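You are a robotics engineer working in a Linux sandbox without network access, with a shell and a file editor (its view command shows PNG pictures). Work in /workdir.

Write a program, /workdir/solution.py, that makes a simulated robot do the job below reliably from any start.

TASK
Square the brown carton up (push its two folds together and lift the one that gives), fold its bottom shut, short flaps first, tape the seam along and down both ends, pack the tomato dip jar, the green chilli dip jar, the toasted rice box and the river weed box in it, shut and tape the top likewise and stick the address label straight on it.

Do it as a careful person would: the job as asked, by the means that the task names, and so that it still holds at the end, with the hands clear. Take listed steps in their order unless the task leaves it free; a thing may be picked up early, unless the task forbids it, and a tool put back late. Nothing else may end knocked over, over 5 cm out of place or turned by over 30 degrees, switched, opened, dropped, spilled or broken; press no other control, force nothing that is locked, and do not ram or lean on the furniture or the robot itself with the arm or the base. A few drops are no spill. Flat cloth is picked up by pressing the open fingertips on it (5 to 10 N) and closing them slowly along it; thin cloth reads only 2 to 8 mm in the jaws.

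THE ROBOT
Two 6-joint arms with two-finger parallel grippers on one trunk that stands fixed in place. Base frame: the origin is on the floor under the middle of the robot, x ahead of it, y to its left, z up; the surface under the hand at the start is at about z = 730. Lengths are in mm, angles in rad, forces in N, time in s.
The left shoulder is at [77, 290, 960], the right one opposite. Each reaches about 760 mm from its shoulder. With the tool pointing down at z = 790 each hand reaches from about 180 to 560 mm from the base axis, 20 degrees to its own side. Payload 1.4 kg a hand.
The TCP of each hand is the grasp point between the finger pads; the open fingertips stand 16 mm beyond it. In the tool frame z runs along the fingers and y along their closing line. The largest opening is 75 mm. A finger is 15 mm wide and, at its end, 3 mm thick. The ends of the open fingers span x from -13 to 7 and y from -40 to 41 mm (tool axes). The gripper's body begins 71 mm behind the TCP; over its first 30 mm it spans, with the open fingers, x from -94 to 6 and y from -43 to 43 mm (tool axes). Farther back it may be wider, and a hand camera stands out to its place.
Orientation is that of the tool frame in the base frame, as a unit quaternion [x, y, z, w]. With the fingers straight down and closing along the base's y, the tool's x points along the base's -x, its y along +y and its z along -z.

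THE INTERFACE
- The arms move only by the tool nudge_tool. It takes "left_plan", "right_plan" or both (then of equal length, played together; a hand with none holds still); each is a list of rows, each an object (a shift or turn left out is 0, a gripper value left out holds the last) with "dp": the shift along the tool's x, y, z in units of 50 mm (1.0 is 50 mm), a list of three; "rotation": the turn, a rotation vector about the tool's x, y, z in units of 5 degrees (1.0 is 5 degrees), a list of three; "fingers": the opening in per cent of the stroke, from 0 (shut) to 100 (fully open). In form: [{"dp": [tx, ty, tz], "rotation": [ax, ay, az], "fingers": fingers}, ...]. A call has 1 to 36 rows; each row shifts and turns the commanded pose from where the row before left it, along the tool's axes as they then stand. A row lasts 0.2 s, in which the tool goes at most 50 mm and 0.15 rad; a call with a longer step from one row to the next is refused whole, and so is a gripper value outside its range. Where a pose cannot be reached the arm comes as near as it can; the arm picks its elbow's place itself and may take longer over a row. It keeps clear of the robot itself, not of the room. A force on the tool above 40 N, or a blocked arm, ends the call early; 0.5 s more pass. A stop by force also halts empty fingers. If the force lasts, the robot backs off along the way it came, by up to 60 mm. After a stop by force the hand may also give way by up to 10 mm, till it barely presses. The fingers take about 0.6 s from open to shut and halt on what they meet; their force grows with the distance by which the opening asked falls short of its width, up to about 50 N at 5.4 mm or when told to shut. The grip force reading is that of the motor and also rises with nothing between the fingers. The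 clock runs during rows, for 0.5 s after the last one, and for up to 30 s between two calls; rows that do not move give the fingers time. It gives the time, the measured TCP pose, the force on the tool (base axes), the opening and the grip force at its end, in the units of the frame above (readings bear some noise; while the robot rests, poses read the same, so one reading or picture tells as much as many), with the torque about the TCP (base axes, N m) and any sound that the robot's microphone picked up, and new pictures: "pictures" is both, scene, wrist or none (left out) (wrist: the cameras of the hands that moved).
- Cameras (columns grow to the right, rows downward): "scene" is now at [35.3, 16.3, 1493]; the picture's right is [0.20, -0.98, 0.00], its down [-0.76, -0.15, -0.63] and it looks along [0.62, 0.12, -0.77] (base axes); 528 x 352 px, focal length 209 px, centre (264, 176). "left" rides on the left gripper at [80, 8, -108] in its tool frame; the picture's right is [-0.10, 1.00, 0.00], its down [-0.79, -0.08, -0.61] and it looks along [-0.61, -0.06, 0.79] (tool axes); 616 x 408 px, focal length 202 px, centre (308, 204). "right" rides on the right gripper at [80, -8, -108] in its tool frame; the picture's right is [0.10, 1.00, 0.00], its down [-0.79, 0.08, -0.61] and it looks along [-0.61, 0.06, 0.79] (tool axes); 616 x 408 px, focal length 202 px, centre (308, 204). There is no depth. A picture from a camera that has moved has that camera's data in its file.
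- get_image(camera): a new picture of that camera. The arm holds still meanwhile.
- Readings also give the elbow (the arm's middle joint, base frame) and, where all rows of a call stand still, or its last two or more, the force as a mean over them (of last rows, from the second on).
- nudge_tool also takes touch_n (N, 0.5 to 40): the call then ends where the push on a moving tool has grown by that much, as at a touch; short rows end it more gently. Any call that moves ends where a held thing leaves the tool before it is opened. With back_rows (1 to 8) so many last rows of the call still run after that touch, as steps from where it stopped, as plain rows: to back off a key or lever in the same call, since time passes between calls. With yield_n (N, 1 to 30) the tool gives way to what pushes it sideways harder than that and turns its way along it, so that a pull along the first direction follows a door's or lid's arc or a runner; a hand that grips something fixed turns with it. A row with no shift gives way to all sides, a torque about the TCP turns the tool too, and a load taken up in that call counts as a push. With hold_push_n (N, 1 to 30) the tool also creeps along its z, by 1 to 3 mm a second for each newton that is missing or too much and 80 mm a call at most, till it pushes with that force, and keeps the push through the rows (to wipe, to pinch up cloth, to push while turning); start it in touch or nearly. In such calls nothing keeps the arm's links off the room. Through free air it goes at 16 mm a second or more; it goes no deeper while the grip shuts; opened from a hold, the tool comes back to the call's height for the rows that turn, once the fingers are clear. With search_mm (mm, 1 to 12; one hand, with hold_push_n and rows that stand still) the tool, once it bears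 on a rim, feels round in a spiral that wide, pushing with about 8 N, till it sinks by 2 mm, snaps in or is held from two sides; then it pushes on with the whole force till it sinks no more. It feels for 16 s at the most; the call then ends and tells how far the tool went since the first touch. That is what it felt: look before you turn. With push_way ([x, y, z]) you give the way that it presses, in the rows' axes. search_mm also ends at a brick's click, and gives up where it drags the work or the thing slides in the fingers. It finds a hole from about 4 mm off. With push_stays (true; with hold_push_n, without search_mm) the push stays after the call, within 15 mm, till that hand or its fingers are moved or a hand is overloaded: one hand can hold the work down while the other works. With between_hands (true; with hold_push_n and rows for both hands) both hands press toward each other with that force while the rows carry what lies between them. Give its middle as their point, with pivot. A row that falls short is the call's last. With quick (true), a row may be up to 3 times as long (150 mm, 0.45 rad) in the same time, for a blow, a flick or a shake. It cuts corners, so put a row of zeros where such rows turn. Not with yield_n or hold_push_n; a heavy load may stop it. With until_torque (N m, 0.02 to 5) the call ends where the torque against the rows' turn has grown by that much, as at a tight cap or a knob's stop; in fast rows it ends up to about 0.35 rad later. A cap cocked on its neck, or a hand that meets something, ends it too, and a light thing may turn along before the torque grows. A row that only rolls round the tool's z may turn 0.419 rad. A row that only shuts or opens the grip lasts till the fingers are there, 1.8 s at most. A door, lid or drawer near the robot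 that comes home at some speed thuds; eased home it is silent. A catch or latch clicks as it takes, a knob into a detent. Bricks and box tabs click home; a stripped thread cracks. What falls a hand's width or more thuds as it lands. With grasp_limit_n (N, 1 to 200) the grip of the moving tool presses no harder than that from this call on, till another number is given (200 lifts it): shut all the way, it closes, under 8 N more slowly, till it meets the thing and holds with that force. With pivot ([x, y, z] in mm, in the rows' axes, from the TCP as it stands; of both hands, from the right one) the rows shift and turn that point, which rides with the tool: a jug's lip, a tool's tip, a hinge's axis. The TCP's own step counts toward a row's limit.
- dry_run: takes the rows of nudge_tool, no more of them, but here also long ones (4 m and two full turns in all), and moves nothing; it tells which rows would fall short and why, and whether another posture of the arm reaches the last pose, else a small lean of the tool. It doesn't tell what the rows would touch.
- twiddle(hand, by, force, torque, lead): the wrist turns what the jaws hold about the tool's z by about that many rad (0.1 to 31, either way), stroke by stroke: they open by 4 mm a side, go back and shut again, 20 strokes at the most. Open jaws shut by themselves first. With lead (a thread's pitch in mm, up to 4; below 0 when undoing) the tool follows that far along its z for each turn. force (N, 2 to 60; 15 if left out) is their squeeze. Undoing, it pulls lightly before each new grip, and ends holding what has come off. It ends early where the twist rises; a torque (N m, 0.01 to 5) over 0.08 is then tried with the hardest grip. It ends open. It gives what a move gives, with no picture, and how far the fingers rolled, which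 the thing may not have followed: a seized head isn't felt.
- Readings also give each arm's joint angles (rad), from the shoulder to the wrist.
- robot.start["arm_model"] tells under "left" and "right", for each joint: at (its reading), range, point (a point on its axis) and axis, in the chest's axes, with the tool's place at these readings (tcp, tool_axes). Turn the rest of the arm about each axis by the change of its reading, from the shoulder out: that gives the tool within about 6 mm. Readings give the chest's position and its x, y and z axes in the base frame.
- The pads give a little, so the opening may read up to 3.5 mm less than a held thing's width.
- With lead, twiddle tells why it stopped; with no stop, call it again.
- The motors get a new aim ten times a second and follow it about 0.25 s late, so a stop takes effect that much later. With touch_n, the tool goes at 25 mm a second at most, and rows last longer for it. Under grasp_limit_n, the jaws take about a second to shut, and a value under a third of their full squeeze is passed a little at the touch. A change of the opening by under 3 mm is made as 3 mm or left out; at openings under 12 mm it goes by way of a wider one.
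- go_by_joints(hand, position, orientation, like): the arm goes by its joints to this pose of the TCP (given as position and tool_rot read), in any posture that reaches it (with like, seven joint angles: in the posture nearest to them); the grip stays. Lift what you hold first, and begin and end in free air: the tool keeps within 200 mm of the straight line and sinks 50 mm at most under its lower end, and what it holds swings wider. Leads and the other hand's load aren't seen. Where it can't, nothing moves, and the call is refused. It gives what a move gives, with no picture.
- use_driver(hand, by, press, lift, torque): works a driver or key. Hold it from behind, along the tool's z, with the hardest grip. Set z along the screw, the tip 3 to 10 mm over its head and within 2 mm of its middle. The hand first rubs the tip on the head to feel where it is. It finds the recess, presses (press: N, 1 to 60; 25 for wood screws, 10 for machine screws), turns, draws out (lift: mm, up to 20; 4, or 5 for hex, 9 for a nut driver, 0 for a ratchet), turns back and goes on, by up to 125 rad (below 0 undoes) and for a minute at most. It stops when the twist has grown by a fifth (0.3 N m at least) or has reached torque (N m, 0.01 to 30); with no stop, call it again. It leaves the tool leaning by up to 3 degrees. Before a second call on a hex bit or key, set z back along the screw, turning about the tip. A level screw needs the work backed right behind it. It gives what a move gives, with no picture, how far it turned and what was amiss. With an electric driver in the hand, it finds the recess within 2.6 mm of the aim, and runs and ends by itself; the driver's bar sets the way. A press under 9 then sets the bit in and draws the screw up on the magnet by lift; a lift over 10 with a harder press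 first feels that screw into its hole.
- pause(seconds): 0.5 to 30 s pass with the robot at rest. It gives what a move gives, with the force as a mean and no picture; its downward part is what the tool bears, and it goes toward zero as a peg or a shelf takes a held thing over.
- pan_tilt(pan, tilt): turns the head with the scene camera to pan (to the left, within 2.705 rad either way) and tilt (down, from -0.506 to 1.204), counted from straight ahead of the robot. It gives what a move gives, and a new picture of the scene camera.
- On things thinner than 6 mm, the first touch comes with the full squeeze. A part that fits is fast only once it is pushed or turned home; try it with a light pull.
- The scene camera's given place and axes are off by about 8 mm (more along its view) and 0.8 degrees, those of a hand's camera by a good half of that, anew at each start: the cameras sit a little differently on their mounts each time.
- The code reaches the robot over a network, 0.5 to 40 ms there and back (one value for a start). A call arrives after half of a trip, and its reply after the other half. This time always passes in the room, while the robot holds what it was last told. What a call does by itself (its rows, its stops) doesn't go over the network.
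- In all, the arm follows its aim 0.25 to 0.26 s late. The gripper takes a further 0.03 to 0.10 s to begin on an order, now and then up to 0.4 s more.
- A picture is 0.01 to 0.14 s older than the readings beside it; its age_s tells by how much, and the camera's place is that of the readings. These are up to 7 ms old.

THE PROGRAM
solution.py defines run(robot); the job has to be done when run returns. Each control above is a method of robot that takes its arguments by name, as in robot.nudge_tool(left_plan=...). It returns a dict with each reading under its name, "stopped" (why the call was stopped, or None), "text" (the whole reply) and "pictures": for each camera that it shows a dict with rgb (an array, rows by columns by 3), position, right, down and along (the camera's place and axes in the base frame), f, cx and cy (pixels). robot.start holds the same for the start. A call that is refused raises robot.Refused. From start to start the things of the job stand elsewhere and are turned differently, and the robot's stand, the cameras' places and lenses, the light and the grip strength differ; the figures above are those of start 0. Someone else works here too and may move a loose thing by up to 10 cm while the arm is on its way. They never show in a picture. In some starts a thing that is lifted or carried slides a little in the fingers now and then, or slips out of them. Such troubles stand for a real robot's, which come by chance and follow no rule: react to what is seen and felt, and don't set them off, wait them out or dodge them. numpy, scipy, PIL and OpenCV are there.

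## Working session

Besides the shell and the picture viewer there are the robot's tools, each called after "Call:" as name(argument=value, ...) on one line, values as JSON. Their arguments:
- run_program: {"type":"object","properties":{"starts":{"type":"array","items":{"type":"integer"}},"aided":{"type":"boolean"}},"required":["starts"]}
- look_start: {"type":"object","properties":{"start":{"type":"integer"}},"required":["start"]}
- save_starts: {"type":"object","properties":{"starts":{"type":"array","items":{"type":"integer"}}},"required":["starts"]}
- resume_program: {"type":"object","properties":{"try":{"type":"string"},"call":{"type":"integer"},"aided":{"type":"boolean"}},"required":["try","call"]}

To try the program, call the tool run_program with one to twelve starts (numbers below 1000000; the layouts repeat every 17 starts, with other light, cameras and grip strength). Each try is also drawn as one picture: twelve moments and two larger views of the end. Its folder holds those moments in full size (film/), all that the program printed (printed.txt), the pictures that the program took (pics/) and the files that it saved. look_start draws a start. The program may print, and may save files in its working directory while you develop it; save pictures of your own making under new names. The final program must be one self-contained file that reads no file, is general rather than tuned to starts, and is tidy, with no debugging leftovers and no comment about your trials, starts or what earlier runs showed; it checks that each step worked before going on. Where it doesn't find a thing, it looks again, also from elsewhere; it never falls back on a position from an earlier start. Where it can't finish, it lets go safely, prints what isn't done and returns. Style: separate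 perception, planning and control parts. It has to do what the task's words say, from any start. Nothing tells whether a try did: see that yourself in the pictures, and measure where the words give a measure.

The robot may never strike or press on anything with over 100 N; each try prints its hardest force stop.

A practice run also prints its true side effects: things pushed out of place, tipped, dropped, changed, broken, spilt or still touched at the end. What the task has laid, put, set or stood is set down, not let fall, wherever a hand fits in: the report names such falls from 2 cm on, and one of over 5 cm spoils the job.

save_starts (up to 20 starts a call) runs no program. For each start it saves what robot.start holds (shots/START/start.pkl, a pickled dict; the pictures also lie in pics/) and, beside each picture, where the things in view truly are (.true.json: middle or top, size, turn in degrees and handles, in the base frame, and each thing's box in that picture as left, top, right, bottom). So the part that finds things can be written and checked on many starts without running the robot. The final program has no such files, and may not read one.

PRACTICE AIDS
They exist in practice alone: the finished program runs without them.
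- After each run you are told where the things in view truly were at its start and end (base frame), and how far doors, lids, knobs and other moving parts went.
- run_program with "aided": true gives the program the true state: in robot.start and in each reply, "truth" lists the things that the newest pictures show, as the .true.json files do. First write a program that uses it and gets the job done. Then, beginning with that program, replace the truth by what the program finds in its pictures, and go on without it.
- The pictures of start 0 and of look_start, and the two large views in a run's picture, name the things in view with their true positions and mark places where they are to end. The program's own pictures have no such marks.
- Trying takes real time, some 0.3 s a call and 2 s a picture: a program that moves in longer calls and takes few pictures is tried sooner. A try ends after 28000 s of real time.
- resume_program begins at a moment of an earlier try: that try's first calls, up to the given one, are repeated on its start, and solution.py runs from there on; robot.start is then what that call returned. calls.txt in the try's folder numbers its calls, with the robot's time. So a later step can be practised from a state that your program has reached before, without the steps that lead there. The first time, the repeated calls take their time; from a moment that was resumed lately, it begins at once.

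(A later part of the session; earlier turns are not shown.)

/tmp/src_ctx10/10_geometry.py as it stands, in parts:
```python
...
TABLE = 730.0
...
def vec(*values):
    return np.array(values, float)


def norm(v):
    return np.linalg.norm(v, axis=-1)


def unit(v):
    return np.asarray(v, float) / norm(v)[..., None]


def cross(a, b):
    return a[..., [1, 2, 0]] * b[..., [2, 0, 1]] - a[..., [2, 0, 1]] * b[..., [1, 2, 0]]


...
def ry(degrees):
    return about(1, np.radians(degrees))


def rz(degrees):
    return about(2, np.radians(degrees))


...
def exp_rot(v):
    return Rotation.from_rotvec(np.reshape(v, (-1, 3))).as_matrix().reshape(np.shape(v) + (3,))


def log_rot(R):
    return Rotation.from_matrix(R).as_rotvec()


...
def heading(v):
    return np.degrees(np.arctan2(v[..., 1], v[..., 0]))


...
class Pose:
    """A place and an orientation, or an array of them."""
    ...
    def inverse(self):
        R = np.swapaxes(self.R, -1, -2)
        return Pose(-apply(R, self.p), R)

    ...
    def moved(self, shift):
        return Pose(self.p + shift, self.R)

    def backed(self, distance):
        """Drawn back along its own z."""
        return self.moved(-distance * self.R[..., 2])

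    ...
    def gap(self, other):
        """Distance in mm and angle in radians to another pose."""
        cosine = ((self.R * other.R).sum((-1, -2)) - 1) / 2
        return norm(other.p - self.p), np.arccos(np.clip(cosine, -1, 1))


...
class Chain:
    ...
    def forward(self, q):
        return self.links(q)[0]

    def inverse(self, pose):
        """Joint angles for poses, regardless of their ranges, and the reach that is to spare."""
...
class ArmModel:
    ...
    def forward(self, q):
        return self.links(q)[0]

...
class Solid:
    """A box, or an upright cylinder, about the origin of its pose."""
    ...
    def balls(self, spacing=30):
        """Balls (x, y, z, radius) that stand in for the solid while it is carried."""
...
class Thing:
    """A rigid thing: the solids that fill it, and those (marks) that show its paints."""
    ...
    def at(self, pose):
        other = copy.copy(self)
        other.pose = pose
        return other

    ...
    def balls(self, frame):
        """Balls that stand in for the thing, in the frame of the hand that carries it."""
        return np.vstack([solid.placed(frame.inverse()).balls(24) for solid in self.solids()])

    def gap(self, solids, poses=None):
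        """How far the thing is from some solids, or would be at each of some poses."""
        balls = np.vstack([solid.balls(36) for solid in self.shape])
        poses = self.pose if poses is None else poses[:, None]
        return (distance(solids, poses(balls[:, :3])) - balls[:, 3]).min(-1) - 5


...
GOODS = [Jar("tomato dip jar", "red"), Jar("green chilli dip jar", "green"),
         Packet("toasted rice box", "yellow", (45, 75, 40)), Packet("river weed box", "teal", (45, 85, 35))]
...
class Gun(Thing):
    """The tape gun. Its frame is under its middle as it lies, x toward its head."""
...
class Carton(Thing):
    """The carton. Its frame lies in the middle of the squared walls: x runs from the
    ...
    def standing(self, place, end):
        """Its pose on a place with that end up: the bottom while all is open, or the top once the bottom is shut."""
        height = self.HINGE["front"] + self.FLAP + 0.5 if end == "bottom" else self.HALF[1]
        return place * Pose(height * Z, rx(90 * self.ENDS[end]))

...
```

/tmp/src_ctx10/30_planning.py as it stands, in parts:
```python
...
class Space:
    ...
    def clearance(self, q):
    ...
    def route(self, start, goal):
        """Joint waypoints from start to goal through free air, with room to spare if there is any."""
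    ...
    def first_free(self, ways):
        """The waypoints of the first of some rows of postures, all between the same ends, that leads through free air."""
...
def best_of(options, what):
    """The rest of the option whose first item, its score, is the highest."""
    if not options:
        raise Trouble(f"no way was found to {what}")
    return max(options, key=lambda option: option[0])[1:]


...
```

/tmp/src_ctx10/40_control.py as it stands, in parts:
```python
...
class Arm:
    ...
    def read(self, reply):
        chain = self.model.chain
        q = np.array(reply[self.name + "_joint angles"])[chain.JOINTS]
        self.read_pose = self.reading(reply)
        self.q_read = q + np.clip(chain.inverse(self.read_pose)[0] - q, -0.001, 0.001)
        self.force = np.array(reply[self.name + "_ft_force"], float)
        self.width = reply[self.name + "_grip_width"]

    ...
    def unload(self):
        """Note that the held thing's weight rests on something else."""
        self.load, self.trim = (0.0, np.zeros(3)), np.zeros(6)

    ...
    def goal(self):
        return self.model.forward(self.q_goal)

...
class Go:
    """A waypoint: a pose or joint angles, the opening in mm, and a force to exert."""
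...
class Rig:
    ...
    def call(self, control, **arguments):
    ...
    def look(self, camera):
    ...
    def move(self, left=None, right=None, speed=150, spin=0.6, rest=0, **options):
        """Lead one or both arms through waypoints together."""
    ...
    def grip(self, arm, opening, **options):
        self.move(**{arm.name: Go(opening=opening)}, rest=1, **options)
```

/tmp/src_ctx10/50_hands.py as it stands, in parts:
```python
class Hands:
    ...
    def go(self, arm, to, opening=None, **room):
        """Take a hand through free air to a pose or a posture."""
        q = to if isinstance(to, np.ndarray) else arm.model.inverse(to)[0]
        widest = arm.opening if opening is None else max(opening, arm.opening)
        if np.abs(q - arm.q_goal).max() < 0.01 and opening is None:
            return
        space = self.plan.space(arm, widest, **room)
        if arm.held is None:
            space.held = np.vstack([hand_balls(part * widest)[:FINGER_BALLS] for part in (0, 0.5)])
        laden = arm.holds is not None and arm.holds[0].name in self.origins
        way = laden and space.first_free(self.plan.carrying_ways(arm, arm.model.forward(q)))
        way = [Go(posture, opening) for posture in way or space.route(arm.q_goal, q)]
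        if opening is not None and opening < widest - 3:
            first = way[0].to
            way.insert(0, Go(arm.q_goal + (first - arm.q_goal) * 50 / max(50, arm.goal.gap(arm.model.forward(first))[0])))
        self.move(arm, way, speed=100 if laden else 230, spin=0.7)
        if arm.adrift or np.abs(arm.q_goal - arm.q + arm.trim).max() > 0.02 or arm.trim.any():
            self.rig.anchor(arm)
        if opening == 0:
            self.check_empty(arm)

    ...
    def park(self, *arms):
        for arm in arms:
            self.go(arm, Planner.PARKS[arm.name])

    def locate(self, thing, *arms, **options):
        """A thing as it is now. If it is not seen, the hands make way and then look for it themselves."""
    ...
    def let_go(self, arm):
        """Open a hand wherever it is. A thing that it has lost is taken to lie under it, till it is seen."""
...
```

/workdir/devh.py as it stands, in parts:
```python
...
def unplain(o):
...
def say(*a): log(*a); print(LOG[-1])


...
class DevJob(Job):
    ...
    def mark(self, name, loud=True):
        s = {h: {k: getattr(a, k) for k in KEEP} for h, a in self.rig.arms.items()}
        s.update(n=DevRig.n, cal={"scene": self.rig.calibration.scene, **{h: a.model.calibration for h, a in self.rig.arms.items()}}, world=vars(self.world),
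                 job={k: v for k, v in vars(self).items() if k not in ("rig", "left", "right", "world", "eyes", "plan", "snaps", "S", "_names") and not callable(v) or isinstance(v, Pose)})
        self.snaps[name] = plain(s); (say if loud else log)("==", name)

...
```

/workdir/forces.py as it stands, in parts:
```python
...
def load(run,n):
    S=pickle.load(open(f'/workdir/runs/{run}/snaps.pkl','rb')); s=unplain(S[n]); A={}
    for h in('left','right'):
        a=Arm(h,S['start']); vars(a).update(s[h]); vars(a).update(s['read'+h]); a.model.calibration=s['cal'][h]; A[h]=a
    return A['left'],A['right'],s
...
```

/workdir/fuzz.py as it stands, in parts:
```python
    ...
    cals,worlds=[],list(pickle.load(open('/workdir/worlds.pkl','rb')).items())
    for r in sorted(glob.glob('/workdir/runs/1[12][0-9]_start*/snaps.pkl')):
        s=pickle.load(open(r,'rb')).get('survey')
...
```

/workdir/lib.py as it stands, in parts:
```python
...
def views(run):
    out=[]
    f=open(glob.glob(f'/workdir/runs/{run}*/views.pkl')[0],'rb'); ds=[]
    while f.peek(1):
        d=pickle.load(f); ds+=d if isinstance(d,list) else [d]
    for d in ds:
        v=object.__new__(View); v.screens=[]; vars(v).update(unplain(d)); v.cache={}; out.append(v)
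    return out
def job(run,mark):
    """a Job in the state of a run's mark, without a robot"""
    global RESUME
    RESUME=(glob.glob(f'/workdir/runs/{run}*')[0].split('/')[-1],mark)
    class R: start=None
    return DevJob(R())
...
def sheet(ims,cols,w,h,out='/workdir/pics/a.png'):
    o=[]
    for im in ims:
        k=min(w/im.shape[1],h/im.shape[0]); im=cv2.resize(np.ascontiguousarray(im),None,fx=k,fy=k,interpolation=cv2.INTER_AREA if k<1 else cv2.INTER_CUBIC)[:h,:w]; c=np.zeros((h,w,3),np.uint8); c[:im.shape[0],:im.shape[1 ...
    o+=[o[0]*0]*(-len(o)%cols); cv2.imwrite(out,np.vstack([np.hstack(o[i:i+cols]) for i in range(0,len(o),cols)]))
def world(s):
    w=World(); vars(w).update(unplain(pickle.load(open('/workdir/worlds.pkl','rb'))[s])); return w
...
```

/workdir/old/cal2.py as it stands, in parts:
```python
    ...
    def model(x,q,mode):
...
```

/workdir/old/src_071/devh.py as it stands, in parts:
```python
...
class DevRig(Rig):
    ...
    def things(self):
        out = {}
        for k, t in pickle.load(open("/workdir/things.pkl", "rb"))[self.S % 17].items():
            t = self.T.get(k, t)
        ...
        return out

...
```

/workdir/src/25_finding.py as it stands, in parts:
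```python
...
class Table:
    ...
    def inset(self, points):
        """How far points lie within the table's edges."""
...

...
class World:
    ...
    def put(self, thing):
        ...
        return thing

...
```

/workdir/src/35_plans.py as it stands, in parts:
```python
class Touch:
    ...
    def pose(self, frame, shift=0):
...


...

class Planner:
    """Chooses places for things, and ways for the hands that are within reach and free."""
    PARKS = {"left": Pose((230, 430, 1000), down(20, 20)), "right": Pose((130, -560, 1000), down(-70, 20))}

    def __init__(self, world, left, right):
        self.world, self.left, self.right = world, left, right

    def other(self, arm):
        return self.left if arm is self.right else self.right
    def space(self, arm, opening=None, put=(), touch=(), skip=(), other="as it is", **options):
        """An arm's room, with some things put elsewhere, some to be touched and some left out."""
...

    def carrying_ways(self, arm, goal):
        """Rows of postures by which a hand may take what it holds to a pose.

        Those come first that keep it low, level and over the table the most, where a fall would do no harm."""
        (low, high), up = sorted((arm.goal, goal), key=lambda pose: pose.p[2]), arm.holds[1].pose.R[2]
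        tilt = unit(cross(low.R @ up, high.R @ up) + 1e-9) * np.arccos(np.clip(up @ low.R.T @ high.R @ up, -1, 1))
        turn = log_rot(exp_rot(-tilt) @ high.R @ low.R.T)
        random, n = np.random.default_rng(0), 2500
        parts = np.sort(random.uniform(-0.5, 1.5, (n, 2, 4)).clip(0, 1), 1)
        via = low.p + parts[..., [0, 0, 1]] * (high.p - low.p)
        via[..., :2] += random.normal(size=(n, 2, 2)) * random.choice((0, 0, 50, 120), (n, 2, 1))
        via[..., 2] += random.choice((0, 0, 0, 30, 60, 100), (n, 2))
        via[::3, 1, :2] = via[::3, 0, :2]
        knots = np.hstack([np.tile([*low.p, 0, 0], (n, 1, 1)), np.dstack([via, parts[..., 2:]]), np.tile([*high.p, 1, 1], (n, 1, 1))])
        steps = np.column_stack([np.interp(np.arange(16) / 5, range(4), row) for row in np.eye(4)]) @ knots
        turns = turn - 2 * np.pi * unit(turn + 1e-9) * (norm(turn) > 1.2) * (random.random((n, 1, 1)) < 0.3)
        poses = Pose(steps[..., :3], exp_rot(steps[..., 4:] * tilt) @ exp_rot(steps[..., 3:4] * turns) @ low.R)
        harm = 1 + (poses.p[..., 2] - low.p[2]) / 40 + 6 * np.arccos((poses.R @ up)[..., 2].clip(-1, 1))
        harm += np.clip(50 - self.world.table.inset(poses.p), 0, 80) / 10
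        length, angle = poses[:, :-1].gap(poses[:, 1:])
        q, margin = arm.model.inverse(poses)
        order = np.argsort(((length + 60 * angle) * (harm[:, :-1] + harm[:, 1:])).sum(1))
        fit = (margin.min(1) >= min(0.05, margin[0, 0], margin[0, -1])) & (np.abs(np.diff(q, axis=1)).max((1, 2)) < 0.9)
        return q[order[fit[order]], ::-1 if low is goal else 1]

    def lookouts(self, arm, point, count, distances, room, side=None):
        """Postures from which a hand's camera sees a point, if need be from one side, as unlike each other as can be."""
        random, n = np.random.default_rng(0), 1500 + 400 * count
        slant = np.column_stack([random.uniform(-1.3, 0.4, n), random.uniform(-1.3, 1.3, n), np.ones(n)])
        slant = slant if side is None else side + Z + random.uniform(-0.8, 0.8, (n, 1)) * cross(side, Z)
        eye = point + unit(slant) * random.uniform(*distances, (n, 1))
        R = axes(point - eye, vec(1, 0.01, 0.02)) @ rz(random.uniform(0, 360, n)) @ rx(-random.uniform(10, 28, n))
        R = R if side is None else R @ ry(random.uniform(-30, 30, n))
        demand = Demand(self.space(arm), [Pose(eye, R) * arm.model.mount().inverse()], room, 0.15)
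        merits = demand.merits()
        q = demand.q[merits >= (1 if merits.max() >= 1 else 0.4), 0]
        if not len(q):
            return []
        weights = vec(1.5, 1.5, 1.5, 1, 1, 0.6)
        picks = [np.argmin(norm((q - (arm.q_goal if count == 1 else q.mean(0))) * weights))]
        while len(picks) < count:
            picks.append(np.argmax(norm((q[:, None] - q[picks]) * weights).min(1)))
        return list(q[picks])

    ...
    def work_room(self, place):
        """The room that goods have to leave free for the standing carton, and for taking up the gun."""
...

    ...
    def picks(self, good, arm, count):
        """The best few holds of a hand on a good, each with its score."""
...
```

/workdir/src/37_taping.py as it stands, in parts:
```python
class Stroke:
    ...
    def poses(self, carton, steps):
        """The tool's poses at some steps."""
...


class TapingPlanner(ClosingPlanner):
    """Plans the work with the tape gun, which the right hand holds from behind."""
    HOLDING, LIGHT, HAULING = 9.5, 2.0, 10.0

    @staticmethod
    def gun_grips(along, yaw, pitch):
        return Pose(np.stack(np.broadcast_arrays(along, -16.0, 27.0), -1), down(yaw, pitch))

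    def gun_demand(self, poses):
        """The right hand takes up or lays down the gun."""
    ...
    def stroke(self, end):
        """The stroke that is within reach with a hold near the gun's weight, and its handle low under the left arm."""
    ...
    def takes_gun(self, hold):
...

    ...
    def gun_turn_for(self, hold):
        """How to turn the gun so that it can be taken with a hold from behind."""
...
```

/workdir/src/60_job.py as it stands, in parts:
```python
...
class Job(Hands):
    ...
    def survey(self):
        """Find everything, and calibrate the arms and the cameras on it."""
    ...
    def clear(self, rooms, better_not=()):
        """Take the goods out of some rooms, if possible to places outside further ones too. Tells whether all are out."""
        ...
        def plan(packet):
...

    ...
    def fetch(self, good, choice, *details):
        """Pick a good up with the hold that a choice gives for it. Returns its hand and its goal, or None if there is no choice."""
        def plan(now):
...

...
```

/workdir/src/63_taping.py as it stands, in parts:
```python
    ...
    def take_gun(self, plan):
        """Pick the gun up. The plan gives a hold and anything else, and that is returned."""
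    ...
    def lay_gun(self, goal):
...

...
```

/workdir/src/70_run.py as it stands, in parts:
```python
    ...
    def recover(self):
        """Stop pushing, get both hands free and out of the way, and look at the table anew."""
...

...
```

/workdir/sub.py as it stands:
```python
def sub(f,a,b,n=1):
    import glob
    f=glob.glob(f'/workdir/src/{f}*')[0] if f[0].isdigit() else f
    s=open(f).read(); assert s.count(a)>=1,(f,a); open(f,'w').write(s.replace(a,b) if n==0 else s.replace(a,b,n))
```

```bash
cd /workdir && grep -h -B0 "low way" runs/123_start*/log.txt | grep None | wc -l; cat > /tmp/g.py <<'EOF'
from lib import *
import lib
def cases():
    for r in sorted(glob.glob('/workdir/runs/123_start*')):
        sn=pickle.load(open(r+'/snaps.pkl','rb'))
        for m,m2,end in (('fold1','tape1','bottom'),('fold2','tape2','top')):
            if m2 not in sn: continue
            j=job(r.split('/')[-1],m); gun=unplain(sn[m2]['world'])['things']['tape gun']; P=j.plan; R=j.right
            j.world.put(gun); st=P.stroke(end); j.world.things.pop('tape gun')
            j.left.q_goal=j.left.model.inverse(Planner.PARKS['left'])[0]
            R.q_goal=R.model.inverse((gun.pose*st.hold.pose).moved(30*Z))[0]; R.holds=(gun,st.hold); R.held=gun.balls(gun.pose*st.hold.pose)
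            q=R.model.inverse(st.poses(j.carton,st.waiting)[0])[0]
            yield r[-2:]+end[0],j,R,q,P.space(R,22)
def show(j,R,way):
    qs=np.vstack([np.linspace(a,b,8) for a,b in zip([R.q_goal]+list(way),way)]); g=R.model.forward(qs)*R.holds[1].pose.inverse()
    c=g(Gun.BALANCE); r=norm((c-R.model.chain.base)[:,:2]); L=np.r_[0,np.cumsum(norm(np.diff(c,axis=0))+60*g[:-1].gap(g[1:])[1])]
    i=np.searchsorted(L,np.linspace(0,L[-1],7)*.999)
    return f'len {L[-1]:.0f} h {(c[i,2]-TABLE).round(0)} r {r[i].round(0)} inset {j.world.table.inset(c).min():.0f} tilt {np.degrees(np.arccos(g.R[i,2,2])).round(0)}'
EOF
cat > /tmp/s.py <<'EOF'
exec(open('/tmp/g.py').read())
for n,j,R,q,sp in cases():
    ways=j.plan.carrying_ways(R,R.model.forward(q)); w=sp.first_free(ways)
    print(n,len(ways),bool(w),(R.q_goal*10).round(0),(q*10).round(0),show(j,R,w or sp.route(R.q_goal,q)))
EOF
python - < /tmp/s.py
```

```text
27
36b 590 True [-8.  4. 24.  5. 13. 13.] [-3.  4. 16. -1.  7. -1.] len 745 h [ 55. 134. 205. 260. 245. 231. 230.] r [265. 240. 229. 277. 353. 442. 542.] inset 144 tilt [ 0. 10. 22. 35. 54. 74. 90.]
37b 280 True [-7.  9. 13.  8. 13. 18.] [-3.  3. 17. -1.  8. -1.] len 607 h [ 55. 121. 186. 222. 214. 233. 233.] r [519. 494. 463. 426. 445. 496. 526.] inset 115 tilt [ 0. 12. 26. 46. 73. 90. 90.]
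37t 26 False [-7.  9. 14.  7. 11. 18.] [-2.  6. 14.  3.  7. -4.] len 666 h [ 55. 163. 191. 224. 263. 262. 159.] r [521. 514. 503. 493. 527. 571. 559.] inset 112 tilt [ 0. 14. 29. 58. 82. 90. 90.]
40b 81 True [-7. 11.  9. 10. 13. 17.] [-2.  5. 14.  0.  7. -2.] len 765 h [ 55. 151. 217. 207. 172. 179. 233.] r [541. 485. 435. 394. 450. 523. 558.] inset 96 tilt [ 0. 19. 36. 59. 78. 90. 90.]
40t 11 False [-8. 12.  9. 10. 11. 17.] [-2.  7. 12.  3.  8. -4.] len 789 h [ 55. 142. 201. 231. 283. 278. 159.] r [543. 485. 465. 495. 548. 585. 571.] inset 128 tilt [ 0. 14. 43. 65. 84. 91. 90.]
44b 99 False [-9.  8. 17.  6. 12. 17.] [-2.  5. 14.  3.  7. -3.] len 916 h [ 55. 180. 265. 307. 373. 370. 232.] r [468. 408. 403. 449. 512. 558. 553.] inset 78 tilt [ 0. 13. 41. 65. 86. 93. 90.]
44t 36 False [-9.  8. 16.  7. 11. 16.] [-2.  6. 14.  3.  8. -4.] len 722 h [ 55. 143. 190. 228. 257. 261. 158.] r [467. 461. 467. 499. 528. 574. 563.] inset 68 tilt [ 0. 15. 44. 70. 81. 90. 90.]
46b 126 True [-6. 10. 12.  9. 13. 18.] [-2.  5. 14.  0.  7. -2.] len 746 h [ 55. 147. 217. 207. 171. 177. 232.] r [540. 489. 439. 402. 459. 532. 565.] inset 118 tilt [ 0. 19. 36. 59. 78. 90. 90.]
46t 12 False [-7. 10. 13.  8. 11. 18.] [-2.  7. 12.  4.  7. -4.] len 821 h [ 55. 156. 225. 279. 353. 271. 157.] r [540. 475. 448. 503. 565. 585. 580.] inset 118 tilt [ 0. 14. 43. 76. 92. 91. 90.]
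47b 61 True [-6. 11.  9. 10. 13. 18.] [-2.  6. 13.  1.  7. -2.] len 757 h [ 55. 147. 218. 213. 172. 178. 233.] r [559. 507. 455. 411. 464. 535. 567.] inset 96 tilt [ 0. 19. 36. 57. 78. 90. 90.]
47t 10 False [-7. 12.  8. 11. 11. 17.] [-2.  7. 12.  3.  8. -4.] len 759 h [ 55. 145. 197. 259. 335. 261. 160.] r [556. 487. 471. 508. 558. 575. 569.] inset 103 tilt [ 0. 17. 43. 75. 91. 90. 90.]
48b 118 True [-7. 10. 11. 10. 13. 18.] [-2.  4. 15.  0.  7. -2.] len 754 h [ 55. 147. 217. 211. 172. 177. 233.] r [548. 497. 444. 399. 451. 520. 551.] inset 97 tilt [ 0. 19. 36. 57. 78. 90. 90.]
48t 18 False [-7. 11. 12.  9. 11. 17.] [-2.  6. 14.  3.  7. -4.] len 680 h [ 55. 164. 192. 224. 262. 261. 158.] r [550. 537. 521. 503. 532. 574. 562.] inset 96 tilt [ 0. 15. 29. 58. 82. 90. 90.]
49b 431 True [-7.  7. 18.  6. 13. 18.] [-3.  3. 16. -0.  7. -1.] len 697 h [ 55. 172. 231. 235. 200. 202. 234.] r [452. 452. 412. 366. 400. 468. 534.] inset 113 tilt [ 0.  0. 17. 42. 69. 87. 90.]
49t 52 False [-7.  7. 18.  5. 11. 17.] [-2.  6. 13.  3.  7. -4.] len 908 h [ 55. 210. 310. 325. 392. 295. 160.] r [453. 467. 436. 463. 542. 569. 565.] inset 102 tilt [ 0.  0. 32. 77. 95. 93. 90.]
50b 339 True [-6.  8. 16.  8. 13. 17.] [-2.  4. 15.  0.  7. -2.] len 637 h [ 55. 132. 197. 180. 161. 181. 232.] r [478. 451. 418. 393. 447. 505. 555.] inset 179 tilt [ 0. 21. 44. 64. 81. 90. 90.]
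50t 66 False [-7.  8. 16.  7. 11. 16.] [-2.  6. 14.  3.  7. -4.] len 655 h [ 55. 191. 211. 245. 298. 260. 158.] r [480. 470. 465. 489. 558. 569. 558.] inset 170 tilt [ 0. 15. 29. 71. 90. 90. 90.]
```

```bash
cd /workdir && python - <<'EOF'
import re
p='/workdir/src/35_plans.py'; s=open(p).read()
a=s.index('    def carrying_ways(self'); b=s.index('    def lookouts(self')
new='''    def carrying_ways(self, arm, goal):
        """Rows of postures by which a hand may take what it holds to a posture.

        Those come first that keep it low, level and well over the table the most, where a fall would do no harm."""
        (thing, hold), model, random = arm.holds, arm.model, np.random.default_rng(0)
        start, end = model.forward(arm.q_goal), model.forward(goal)
        order = 1 if start.p[2] <= end.p[2] else -1
        by_tool, margin = model.inverse(rising_ways(*(start, end)[::order], hold.pose.R[2], random)[:, ::order])
        by_joints = winding_ways(arm.q_goal, goal, random)
        q = np.vstack([by_tool, by_joints])
        margin = np.vstack([margin, model.inverse(model.forward(by_joints))[1]])
        q = q[(margin.min(1) >= min(0.05, margin[0, 0], margin[0, -1])) & (np.abs(np.diff(q, axis=1)).max((1, 2)) < 0.9)]
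        poses = model.forward(q) * hold.pose.inverse()
        middle = poses(thing.BALANCE)
        height = middle[..., 2] - middle[..., [0, -1], 2].min(1, keepdims=True)
        harm = 1 + np.abs(height) / 40 + 6 * np.arccos(poses.R[..., 2, 2].clip(-1, 1))
        harm += np.clip(50 - self.world.table.inset(middle), 0, 80) / 10
        harm += np.clip(norm((middle - model.chain.base)[..., :2]) - 540, 0, 160) / 10
        length, angle = poses[:, :-1].gap(poses[:, 1:])
        return q[np.argsort(((length + 60 * angle) * (harm[:, :-1] + harm[:, 1:])).sum(1))]

'''
s=s[:a]+new+s[b:]
helpers='''def through(knots):
    """For rows of four knots, sixteen steps that lead straight from knot to knot."""
    return np.column_stack([np.interp(np.arange(16) / 5, range(4), row) for row in np.eye(4)]) @ knots


def rising_ways(low, high, up, random, n=2500):
    """Rows of tool poses from a low one to a high one. Each shifts, rises, turns, and tilts an axis of the tool at its own times."""
    tilt = unit(cross(low.R @ up, high.R @ up) + 1e-9) * np.arccos(np.clip(up @ low.R.T @ high.R @ up, -1, 1))
    turn = log_rot(exp_rot(-tilt) @ high.R @ low.R.T)
    parts = np.sort(random.uniform(-0.5, 1.5, (n, 2, 4)).clip(0, 1), 1)
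    via = low.p + parts[..., [0, 0, 1]] * (high.p - low.p)
    via[..., :2] += random.normal(size=(n, 2, 2)) * random.choice((0, 0, 50, 120), (n, 2, 1))
    via[..., 2] += random.choice((0, 0, 0, 30, 60, 100), (n, 2))
    via[::3, 1, :2] = via[::3, 0, :2]
    steps = through(np.hstack([np.tile([*low.p, 0, 0], (n, 1, 1)), np.dstack([via, parts[..., 2:]]), np.tile([*high.p, 1, 1], (n, 1, 1))]))
    turns = turn - 2 * np.pi * unit(turn + 1e-9) * (norm(turn) > 1.2) * (random.random((n, 1, 1)) < 0.3)
    return Pose(steps[..., :3], exp_rot(steps[..., 4:] * tilt) @ exp_rot(steps[..., 3:4] * turns) @ low.R)


def winding_ways(start, goal, random, n=2500):
    """Rows of postures from a start to a goal. Each joint moves at its own times, and strays a little."""
    via = start + np.sort(random.uniform(-0.2, 1.2, (n, 2, 6)).clip(0, 1), 1) * (goal - start)
    via += random.normal(size=(n, 1, 6)) * random.choice((0.1, 0.2, 0.3), (n, 1, 1))
    return through(np.hstack([np.tile(start, (n, 1, 1)), via, np.tile(goal, (n, 1, 1))]))


class Planner:'''
s=s.replace('class Planner:',helpers)
open(p,'w').write(s)
p='/workdir/src/50_hands.py'; s=open(p).read()
s=s.replace('self.plan.carrying_ways(arm, arm.model.forward(q))','self.plan.carrying_ways(arm, q)'); open(p,'w').write(s)
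EOF
cat > /tmp/s.py <<'EOF'
exec(open('/tmp/g.py').read())
for n,j,R,q,sp in cases():
    t=time.process_time(); ways=j.plan.carrying_ways(R,q); t1=time.process_time(); w=sp.first_free(ways); t2=time.process_time()
    print(n,len(ways),bool(w),f'{t1-t:.1f} {t2-t1:.1f}',show(j,R,w or sp.route(R.q_goal,q)))
EOF
python - < /tmp/s.py;  cat /tmp/fz/a.txt | tail -n +7
```

```text
36b 2846 True 0.1 7.1 len 745 h [ 55. 134. 205. 260. 245. 231. 230.] r [265. 240. 229. 277. 353. 442. 542.] inset 144 tilt [ 0. 10. 22. 35. 54. 74. 90.]
37b 2635 True 0.1 0.4 len 457 h [ 55.  77.  98. 115. 142. 187. 233.] r [519. 515. 531. 501. 505. 520. 526.] inset 115 tilt [ 0. 23. 49. 58. 72. 82. 90.]
37t 2432 True 0.1 2.8 len 499 h [ 55. 103. 146. 191. 183. 177. 159.] r [521. 516. 509. 509. 497. 531. 559.] inset 113 tilt [ 0. 19. 39. 61. 76. 85. 90.]
40b 2415 True 0.1 0.6 len 519 h [ 55.  79. 103. 114. 136. 183. 233.] r [541. 539. 557. 523. 526. 546. 558.] inset 127 tilt [ 0. 25. 50. 58. 72. 81. 90.]
40t 2377 True 0.1 1.5 len 509 h [ 55.  85. 106. 128. 142. 148. 159.] r [543. 523. 499. 512. 535. 553. 571.] inset 128 tilt [ 0. 17. 41. 65. 76. 83. 90.]
44b 2516 True 0.1 1.7 len 504 h [ 55.  97. 116. 141. 169. 199. 232.] r [468. 482. 473. 485. 506. 530. 553.] inset 78 tilt [ 0. 24. 43. 64. 74. 83. 90.]
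44t 2495 True 0.1 2.2 len 532 h [ 55.  90. 127. 158. 181. 168. 158.] r [467. 493. 512. 510. 531. 543. 563.] inset 83 tilt [ 0. 12. 22. 43. 72. 81. 90.]
46b 2494 True 0.1 0.5 len 467 h [ 55.  76.  95. 118. 149. 190. 232.] r [540. 534. 546. 528. 545. 559. 565.] inset 118 tilt [ 0. 23. 49. 60. 74. 82. 90.]
46t 2412 True 0.1 1.8 len 453 h [ 55.  92. 113. 112. 121. 137. 157.] r [540. 529. 515. 505. 534. 558. 580.] inset 118 tilt [ 0. 20. 49. 76. 86. 88. 90.]
47b 2362 True 0.1 0.6 len 568 h [ 55.  90. 104. 132. 160. 194. 233.] r [559. 519. 485. 465. 500. 539. 567.] inset 96 tilt [ 0. 18. 39. 53. 68. 80. 90.]
47t 2299 True 0.1 1.4 len 526 h [ 55.  92. 115. 143. 149. 147. 160.] r [556. 531. 508. 525. 536. 549. 569.] inset 103 tilt [ 0. 20. 44. 68. 76. 83. 90.]
48b 2486 True 0.1 0.7 len 493 h [ 55.  78. 102. 116. 137. 184. 233.] r [548. 544. 557. 525. 527. 544. 551.] inset 97 tilt [ 0. 23. 50. 58. 72. 82. 90.]
48t 2426 True 0.1 1.6 len 576 h [ 55.  88. 101. 101. 113. 133. 158.] r [550. 502. 452. 435. 480. 525. 562.] inset 97 tilt [ 0. 18. 38. 58. 71. 82. 90.]
49b 2827 True 0.1 0.7 len 438 h [ 55.  77.  88. 116. 154. 194. 234.] r [452. 449. 462. 487. 504. 520. 534.] inset 109 tilt [ 0. 28. 51. 65. 74. 83. 90.]
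49t 2479 True 0.1 4.1 len 489 h [ 55. 105. 146. 168. 159. 155. 160.] r [453. 462. 468. 473. 501. 535. 565.] inset 97 tilt [ 0. 22. 48. 81. 88. 90. 90.]
50b 2790 True 0.1 2.0 len 449 h [ 55.  77.  92. 126. 160. 197. 232.] r [478. 486. 508. 535. 546. 551. 555.] inset 157 tilt [ 0. 31. 52. 66. 75. 83. 90.]
50t 2529 True 0.1 3.5 len 593 h [ 55. 108. 116. 103. 113. 133. 158.] r [480. 546. 503. 468. 490. 524. 558.] inset 137 tilt [ 0. 15. 35. 56. 70. 82. 90.]
9 L9 36s OK MOVED carton [ 24.6 -81.8   0. ]
10 L10 39s OK MOVED carton [-77.6 -25.    0. ] !! fold2 ('no way was found to turn a long flap down') fold_flaps:3061 fold_short_flaps:3069 take_flap:3157 approach:2627 plan:3154 wrapped:3638 flap_turn:1920 choose:135
11 L11 64s OK MOVED green chilli dip jar [49.4 23.8  0 !! chilli ('no way was found to take the green chilli dip jar') pack:3326 fetch:2822 approach:2627 plan:2816
12 L12 40s OK
```

```bash
cd /workdir && cat > /tmp/e.py <<'EOF'
from sub import sub
sub('30', '''        for batch in np.split(ways, range(0, len(ways), 40))[1:]:
            floor = self.floor(18.0, 0.2, batch[0, 0], batch[0, -1])
            for way in batch[(self.clearance(batch) >= floor(batch)).all(1)]:
''', '''        for batch in np.split(ways, range(0, len(ways), 60))[1:]:
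            floor = self.floor(18.0, 0.2, batch[0, 0], batch[0, -1])
            for steps in ([7], [3, 11], slice(None)):
                batch = batch[(self.clearance(batch[:, steps]) >= floor(batch[:, steps])).all(1)] if len(batch) else batch
            for way in batch:
''')
EOF
python /tmp/e.py; python - < /tmp/s.py | cut -c1-100; sed -n 1,60p src/30_planning.py | grep -n "def \|RADII" ; cat mk.sh; sed -n 175,200p devh.py
```

```text
36b 2846 True 0.1 0.8 len 745 h [ 55. 134. 205. 260. 245. 231. 230.] r [265. 240. 229. 277. 353. 442
37b 2635 True 0.1 0.1 len 457 h [ 55.  77.  98. 115. 142. 187. 233.] r [519. 515. 531. 501. 505. 520
37t 2432 True 0.1 0.3 len 499 h [ 55. 103. 146. 191. 183. 177. 159.] r [521. 516. 509. 509. 497. 531
40b 2415 True 0.1 0.1 len 519 h [ 55.  79. 103. 114. 136. 183. 233.] r [541. 539. 557. 523. 526. 546
40t 2377 True 0.1 0.2 len 509 h [ 55.  85. 106. 128. 142. 148. 159.] r [543. 523. 499. 512. 535. 553
44b 2516 True 0.1 0.1 len 504 h [ 55.  97. 116. 141. 169. 199. 232.] r [468. 482. 473. 485. 506. 530
44t 2495 True 0.1 0.2 len 532 h [ 55.  90. 127. 158. 181. 168. 158.] r [467. 493. 512. 510. 531. 543
46b 2494 True 0.1 0.1 len 467 h [ 55.  76.  95. 118. 149. 190. 232.] r [540. 534. 546. 528. 545. 559
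46t 2412 True 0.1 0.2 len 453 h [ 55.  92. 113. 112. 121. 137. 157.] r [540. 529. 515. 505. 534. 558
47b 2362 True 0.1 0.1 len 568 h [ 55.  90. 104. 132. 160. 194. 233.] r [559. 519. 485. 465. 500. 539
47t 2299 True 0.1 0.2 len 526 h [ 55.  92. 115. 143. 149. 147. 160.] r [556. 531. 508. 525. 536. 549
48b 2486 True 0.1 0.1 len 493 h [ 55.  78. 102. 116. 137. 184. 233.] r [548. 544. 557. 525. 527. 544
48t 2426 True 0.1 0.2 len 576 h [ 55.  88. 101. 101. 113. 133. 158.] r [550. 502. 452. 435. 480. 525
49b 2827 True 0.1 0.1 len 438 h [ 55.  77.  88. 116. 154. 194. 234.] r [452. 449. 462. 487. 504. 520
49t 2479 True 0.1 0.5 len 489 h [ 55. 105. 146. 168. 159. 155. 160.] r [453. 462. 468. 473. 501. 535
50b 2790 True 0.1 0.2 len 449 h [ 55.  77.  92. 126. 160. 197. 232.] r [478. 486. 508. 535. 546. 551
50t 2529 True 0.1 0.4 len 593 h [ 55. 108. 116. 103. 113. 133. 158.] r [480. 546. 503. 468. 490. 524
7:def hand_balls(opening):
20:ARM_RADII = vec(34, 44, 36, 36, 38, 40, 58, 42, 42)
23:def body_balls(model, q, opening, held=None):
33:    return np.concatenate([centres, np.stack(arm, -2)], -2), np.concatenate([hand[:, 3], ARM_RADII])
36:def joined(balls):
42:def distance_to(solids, centres, radii):
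53:def distance_between(first, second):
cat src/*.py devh.py x.py > solution.py && python fake.py "$@"
def run(robot):
    j = DevJob(robot)
    try: main(j)
    except SystemExit:
        print([l for l in LOG if "!!" in l][-1]); j.snaps["fail"] = dict(n=DevRig.n, world=plain(vars(j.world)))
    except Exception as e:
        log(traceback.format_exc()); say("!!", repr(e), *[f"{f.name}:{f.lineno}" for f in traceback.extract_tb(e.__traceback__)[2:]])
        j.snaps["fail"] = dict(n=DevRig.n, world=plain(vars(j.world)))
    finally: j.save()


def main(j): say("undone", j.do())


RESUME = STOP = None
TRIES = 9
START = 1
```

```bash
cd /workdir && cat > /tmp/s.py <<'EOF'
from lib import *
vs=[v for v in views('123_start42') if 466<=v.n<=476]
for v in vs: print(v.n,v.name,[t for t in v.truth if 'gun' in t['name']])
vs0=[v for v in views('123_start42') if v.n==449]; print([t for t in vs0[0].truth if 'gun' in t['name']])
ims=[]
for v in vs+vs0:
    if v.name=='right' or v.n==469: ims.append(v.rgb[...,::-1])
sheet(ims,2,616,408)
EOF
python - < /tmp/s.py
```

```text
466 scene []
467 scene []
468 scene []
469 scene []
471 right [{'name': 'red tape gun', 'centre': [716.0, -384.0, 779.0], 'size': [307.0, 125.0, 58.0], 'yaw': 106.0, 'tilt': 90, 'foot_top_z': [666.0, 893.0], 'handles': [[741.0, -474.0, 762.0]]}]
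472 scene [{'name': 'red tape gun', 'centre': [716.0, -384.0, 779.0], 'size': [307.0, 125.0, 58.0], 'yaw': 106.0, 'tilt': 90, 'foot_top_z': [666.0, 893.0], 'handles': [[741.0, -474.0, 762.0]]}]
474 right [{'name': 'red tape gun', 'centre': [716.0, -384.0, 779.0], 'size': [307.0, 125.0, 58.0], 'yaw': 106.0, 'tilt': 90, 'foot_top_z': [666.0, 893.0], 'handles': [[741.0, -474.0, 762.0]]}]
475 scene [{'name': 'red tape gun', 'centre': [716.0, -384.0, 779.0], 'size': [307.0, 125.0, 58.0], 'yaw': 106.0, 'tilt': 90, 'foot_top_z': [666.0, 893.0], 'handles': [[741.0, -474.0, 762.0]]}]
[{'name': 'red tape gun', 'centre': [558.0, -481.0, 759.0], 'size': [307.0, 125.0, 58.0], 'yaw': 41.0, 'tilt': 0, 'foot_top_z': [730.0, 788.0], 'handles': [[499.0, -556.0, 759.0]]}]
```

View /workdir/pics/a.png

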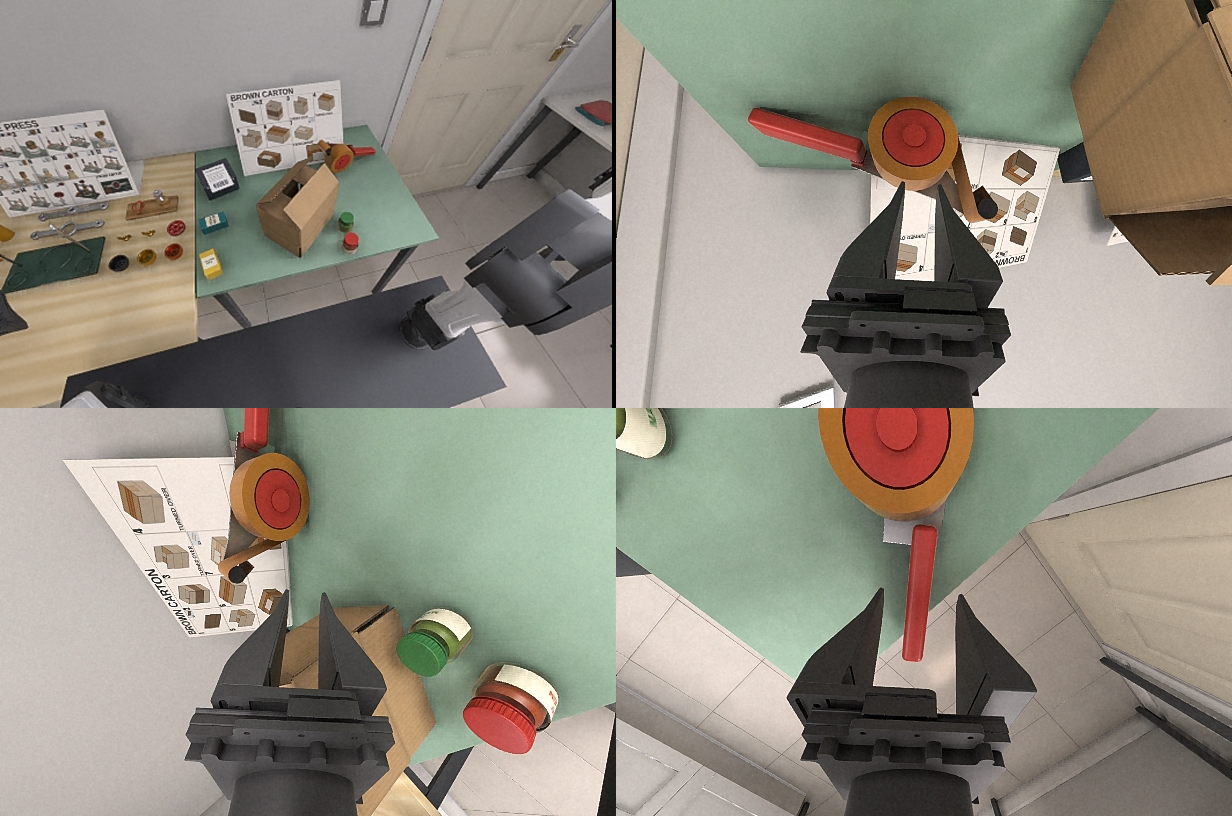

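```bash
cd /workdir && cat > x.py <<'EOF'
TRIES=4
def truth(j,name):
    t=[v for n,v in j.rig.seen.items() if n.endswith(name)]
    return t and t[0]
def shots(j,name,tag):
    j.park(j.left,j.right); j.rig.look('scene'); t=truth(j,name)
    say('DROP',tag,t and (t['centre'],t['yaw'],t['tilt'],t.get('handles')))
    if t and t['tilt']>10 and t['centre'][2]>700:
        p=vec(*t['centre']); arm=j.right if p[1]<0 else j.left
        j.world.put(Thing(name,[Solid(Pose(p+(0,0,20)),(300,300,140) if 'gun' in name else (80,80,100),True)]).at(Pose()))
        for q in j.plan.lookouts(arm,p,2,(220,380),30):
            j.go(arm,q); j.rig.look(arm.name)
        j.park(arm)
    return t and t['tilt']<=10
def main(j):
    j.survey(); j.mark('survey'); P,R=j.plan,j.right; rnd=np.random.default_rng(j.S)
    for k,f in enumerate((.5,.75,1.0)[j.S%3:]):
        try:
            end=('bottom','top')[(j.S+k)%2]; flat=j.carton; st_c=j.world.put(Carton(Pose(),90).at(flat.standing(j.place,end))); stroke=P.stroke(end); j.world.put(flat)
            j.clear(P.work_room(j.place)[1:2])
            if not P.takes_gun(stroke.hold): j.lay_gun(j.take_gun(lambda: P.gun_turn_for(stroke.hold)))
            j.take_gun(lambda:(stroke.hold,0))
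            q=R.model.inverse(stroke.poses(st_c,stroke.waiting)[0])[0]
            way=P.space(R,22,put=[st_c]).first_free(P.carrying_ways(R,q)) or P.space(R,22).first_free(P.carrying_ways(R,q))
            j.move(R,[Go(x) for x in way[:int(round(f*len(way)))]],speed=100,spin=.7)
            g=R.pose*R.holds[1].pose.inverse(); tag=f'gun f{f} at {g(Gun.BALANCE).round(0)} tilt {np.degrees(np.arccos(g.R[2,2])):.0f}'
            R.lost_hold_=1; j.rig.grip(R,40); j.let_go(R); j.rig.call('pause',seconds=2); j.move(R,R.goal.moved(60*Z).backed(30)); 
            if not shots(j,'tape gun',tag): break
            j.locate(j.world[j.lost.pop().name])
        except Trouble as e:
            say('gun trouble',e); j.recover(); break
    j.lost=[]
    for name in [g.name for g in GOODS[:3]]:
        for h in ((60,120,195),(90,150,195))[j.S%2]:
            try:
                good=j.world[name]
                def choice(good):
                    o=[(s,hd,good.pose) for a in (j.right,j.left) for hd,s in P.picks(good,a,1)]
                    return o and best_of(o,'')
                got=j.fetch(good,choice)
                if not got: break
                a=got[0]; hold=a.holds[1]; lean=np.interp(h,(100,195),(4,20)); b=heading(got[1].p-a.model.chain.base)
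                pose=Pose(got[1].p+h*Z,rz(b)@ry(-lean)@rz(-b)@got[1].R)
                j.move(a,pose*hold.pose,speed=100); j.rig.grip(a,62); a.holds=a.held=None; a.unload(); j.world.put(good.at(got[1])); j.rig.call('pause',seconds=3); j.move(a,a.goal.moved(40*Z))
                if not shots(j,name,f'{name[:6]} h{h} at {pose.p.round(0)}'): break
                j.locate(j.world[name])
            except Trouble as e:
                say('good trouble',e); j.recover(); break
EOF
./mk.sh 0 2>&1 | tail -20
```

```text
0 2s ok calls 64
```

```bash
cd /workdir && grep -E "DROP|trouble|Trace|Error" /tmp/fk/log0.txt; cat src/*.py devh.py x.py > solution.py
```

```text
[28] DROP gun f0.5 at [ 576. -418.  851.] tilt 62 []
[40] DROP tomato h60 at [306.  57. 790.] []
[52] DROP green  h60 at [359. 168. 790.] []
[64] DROP toaste h60 at [511.  42. 790.] []
```

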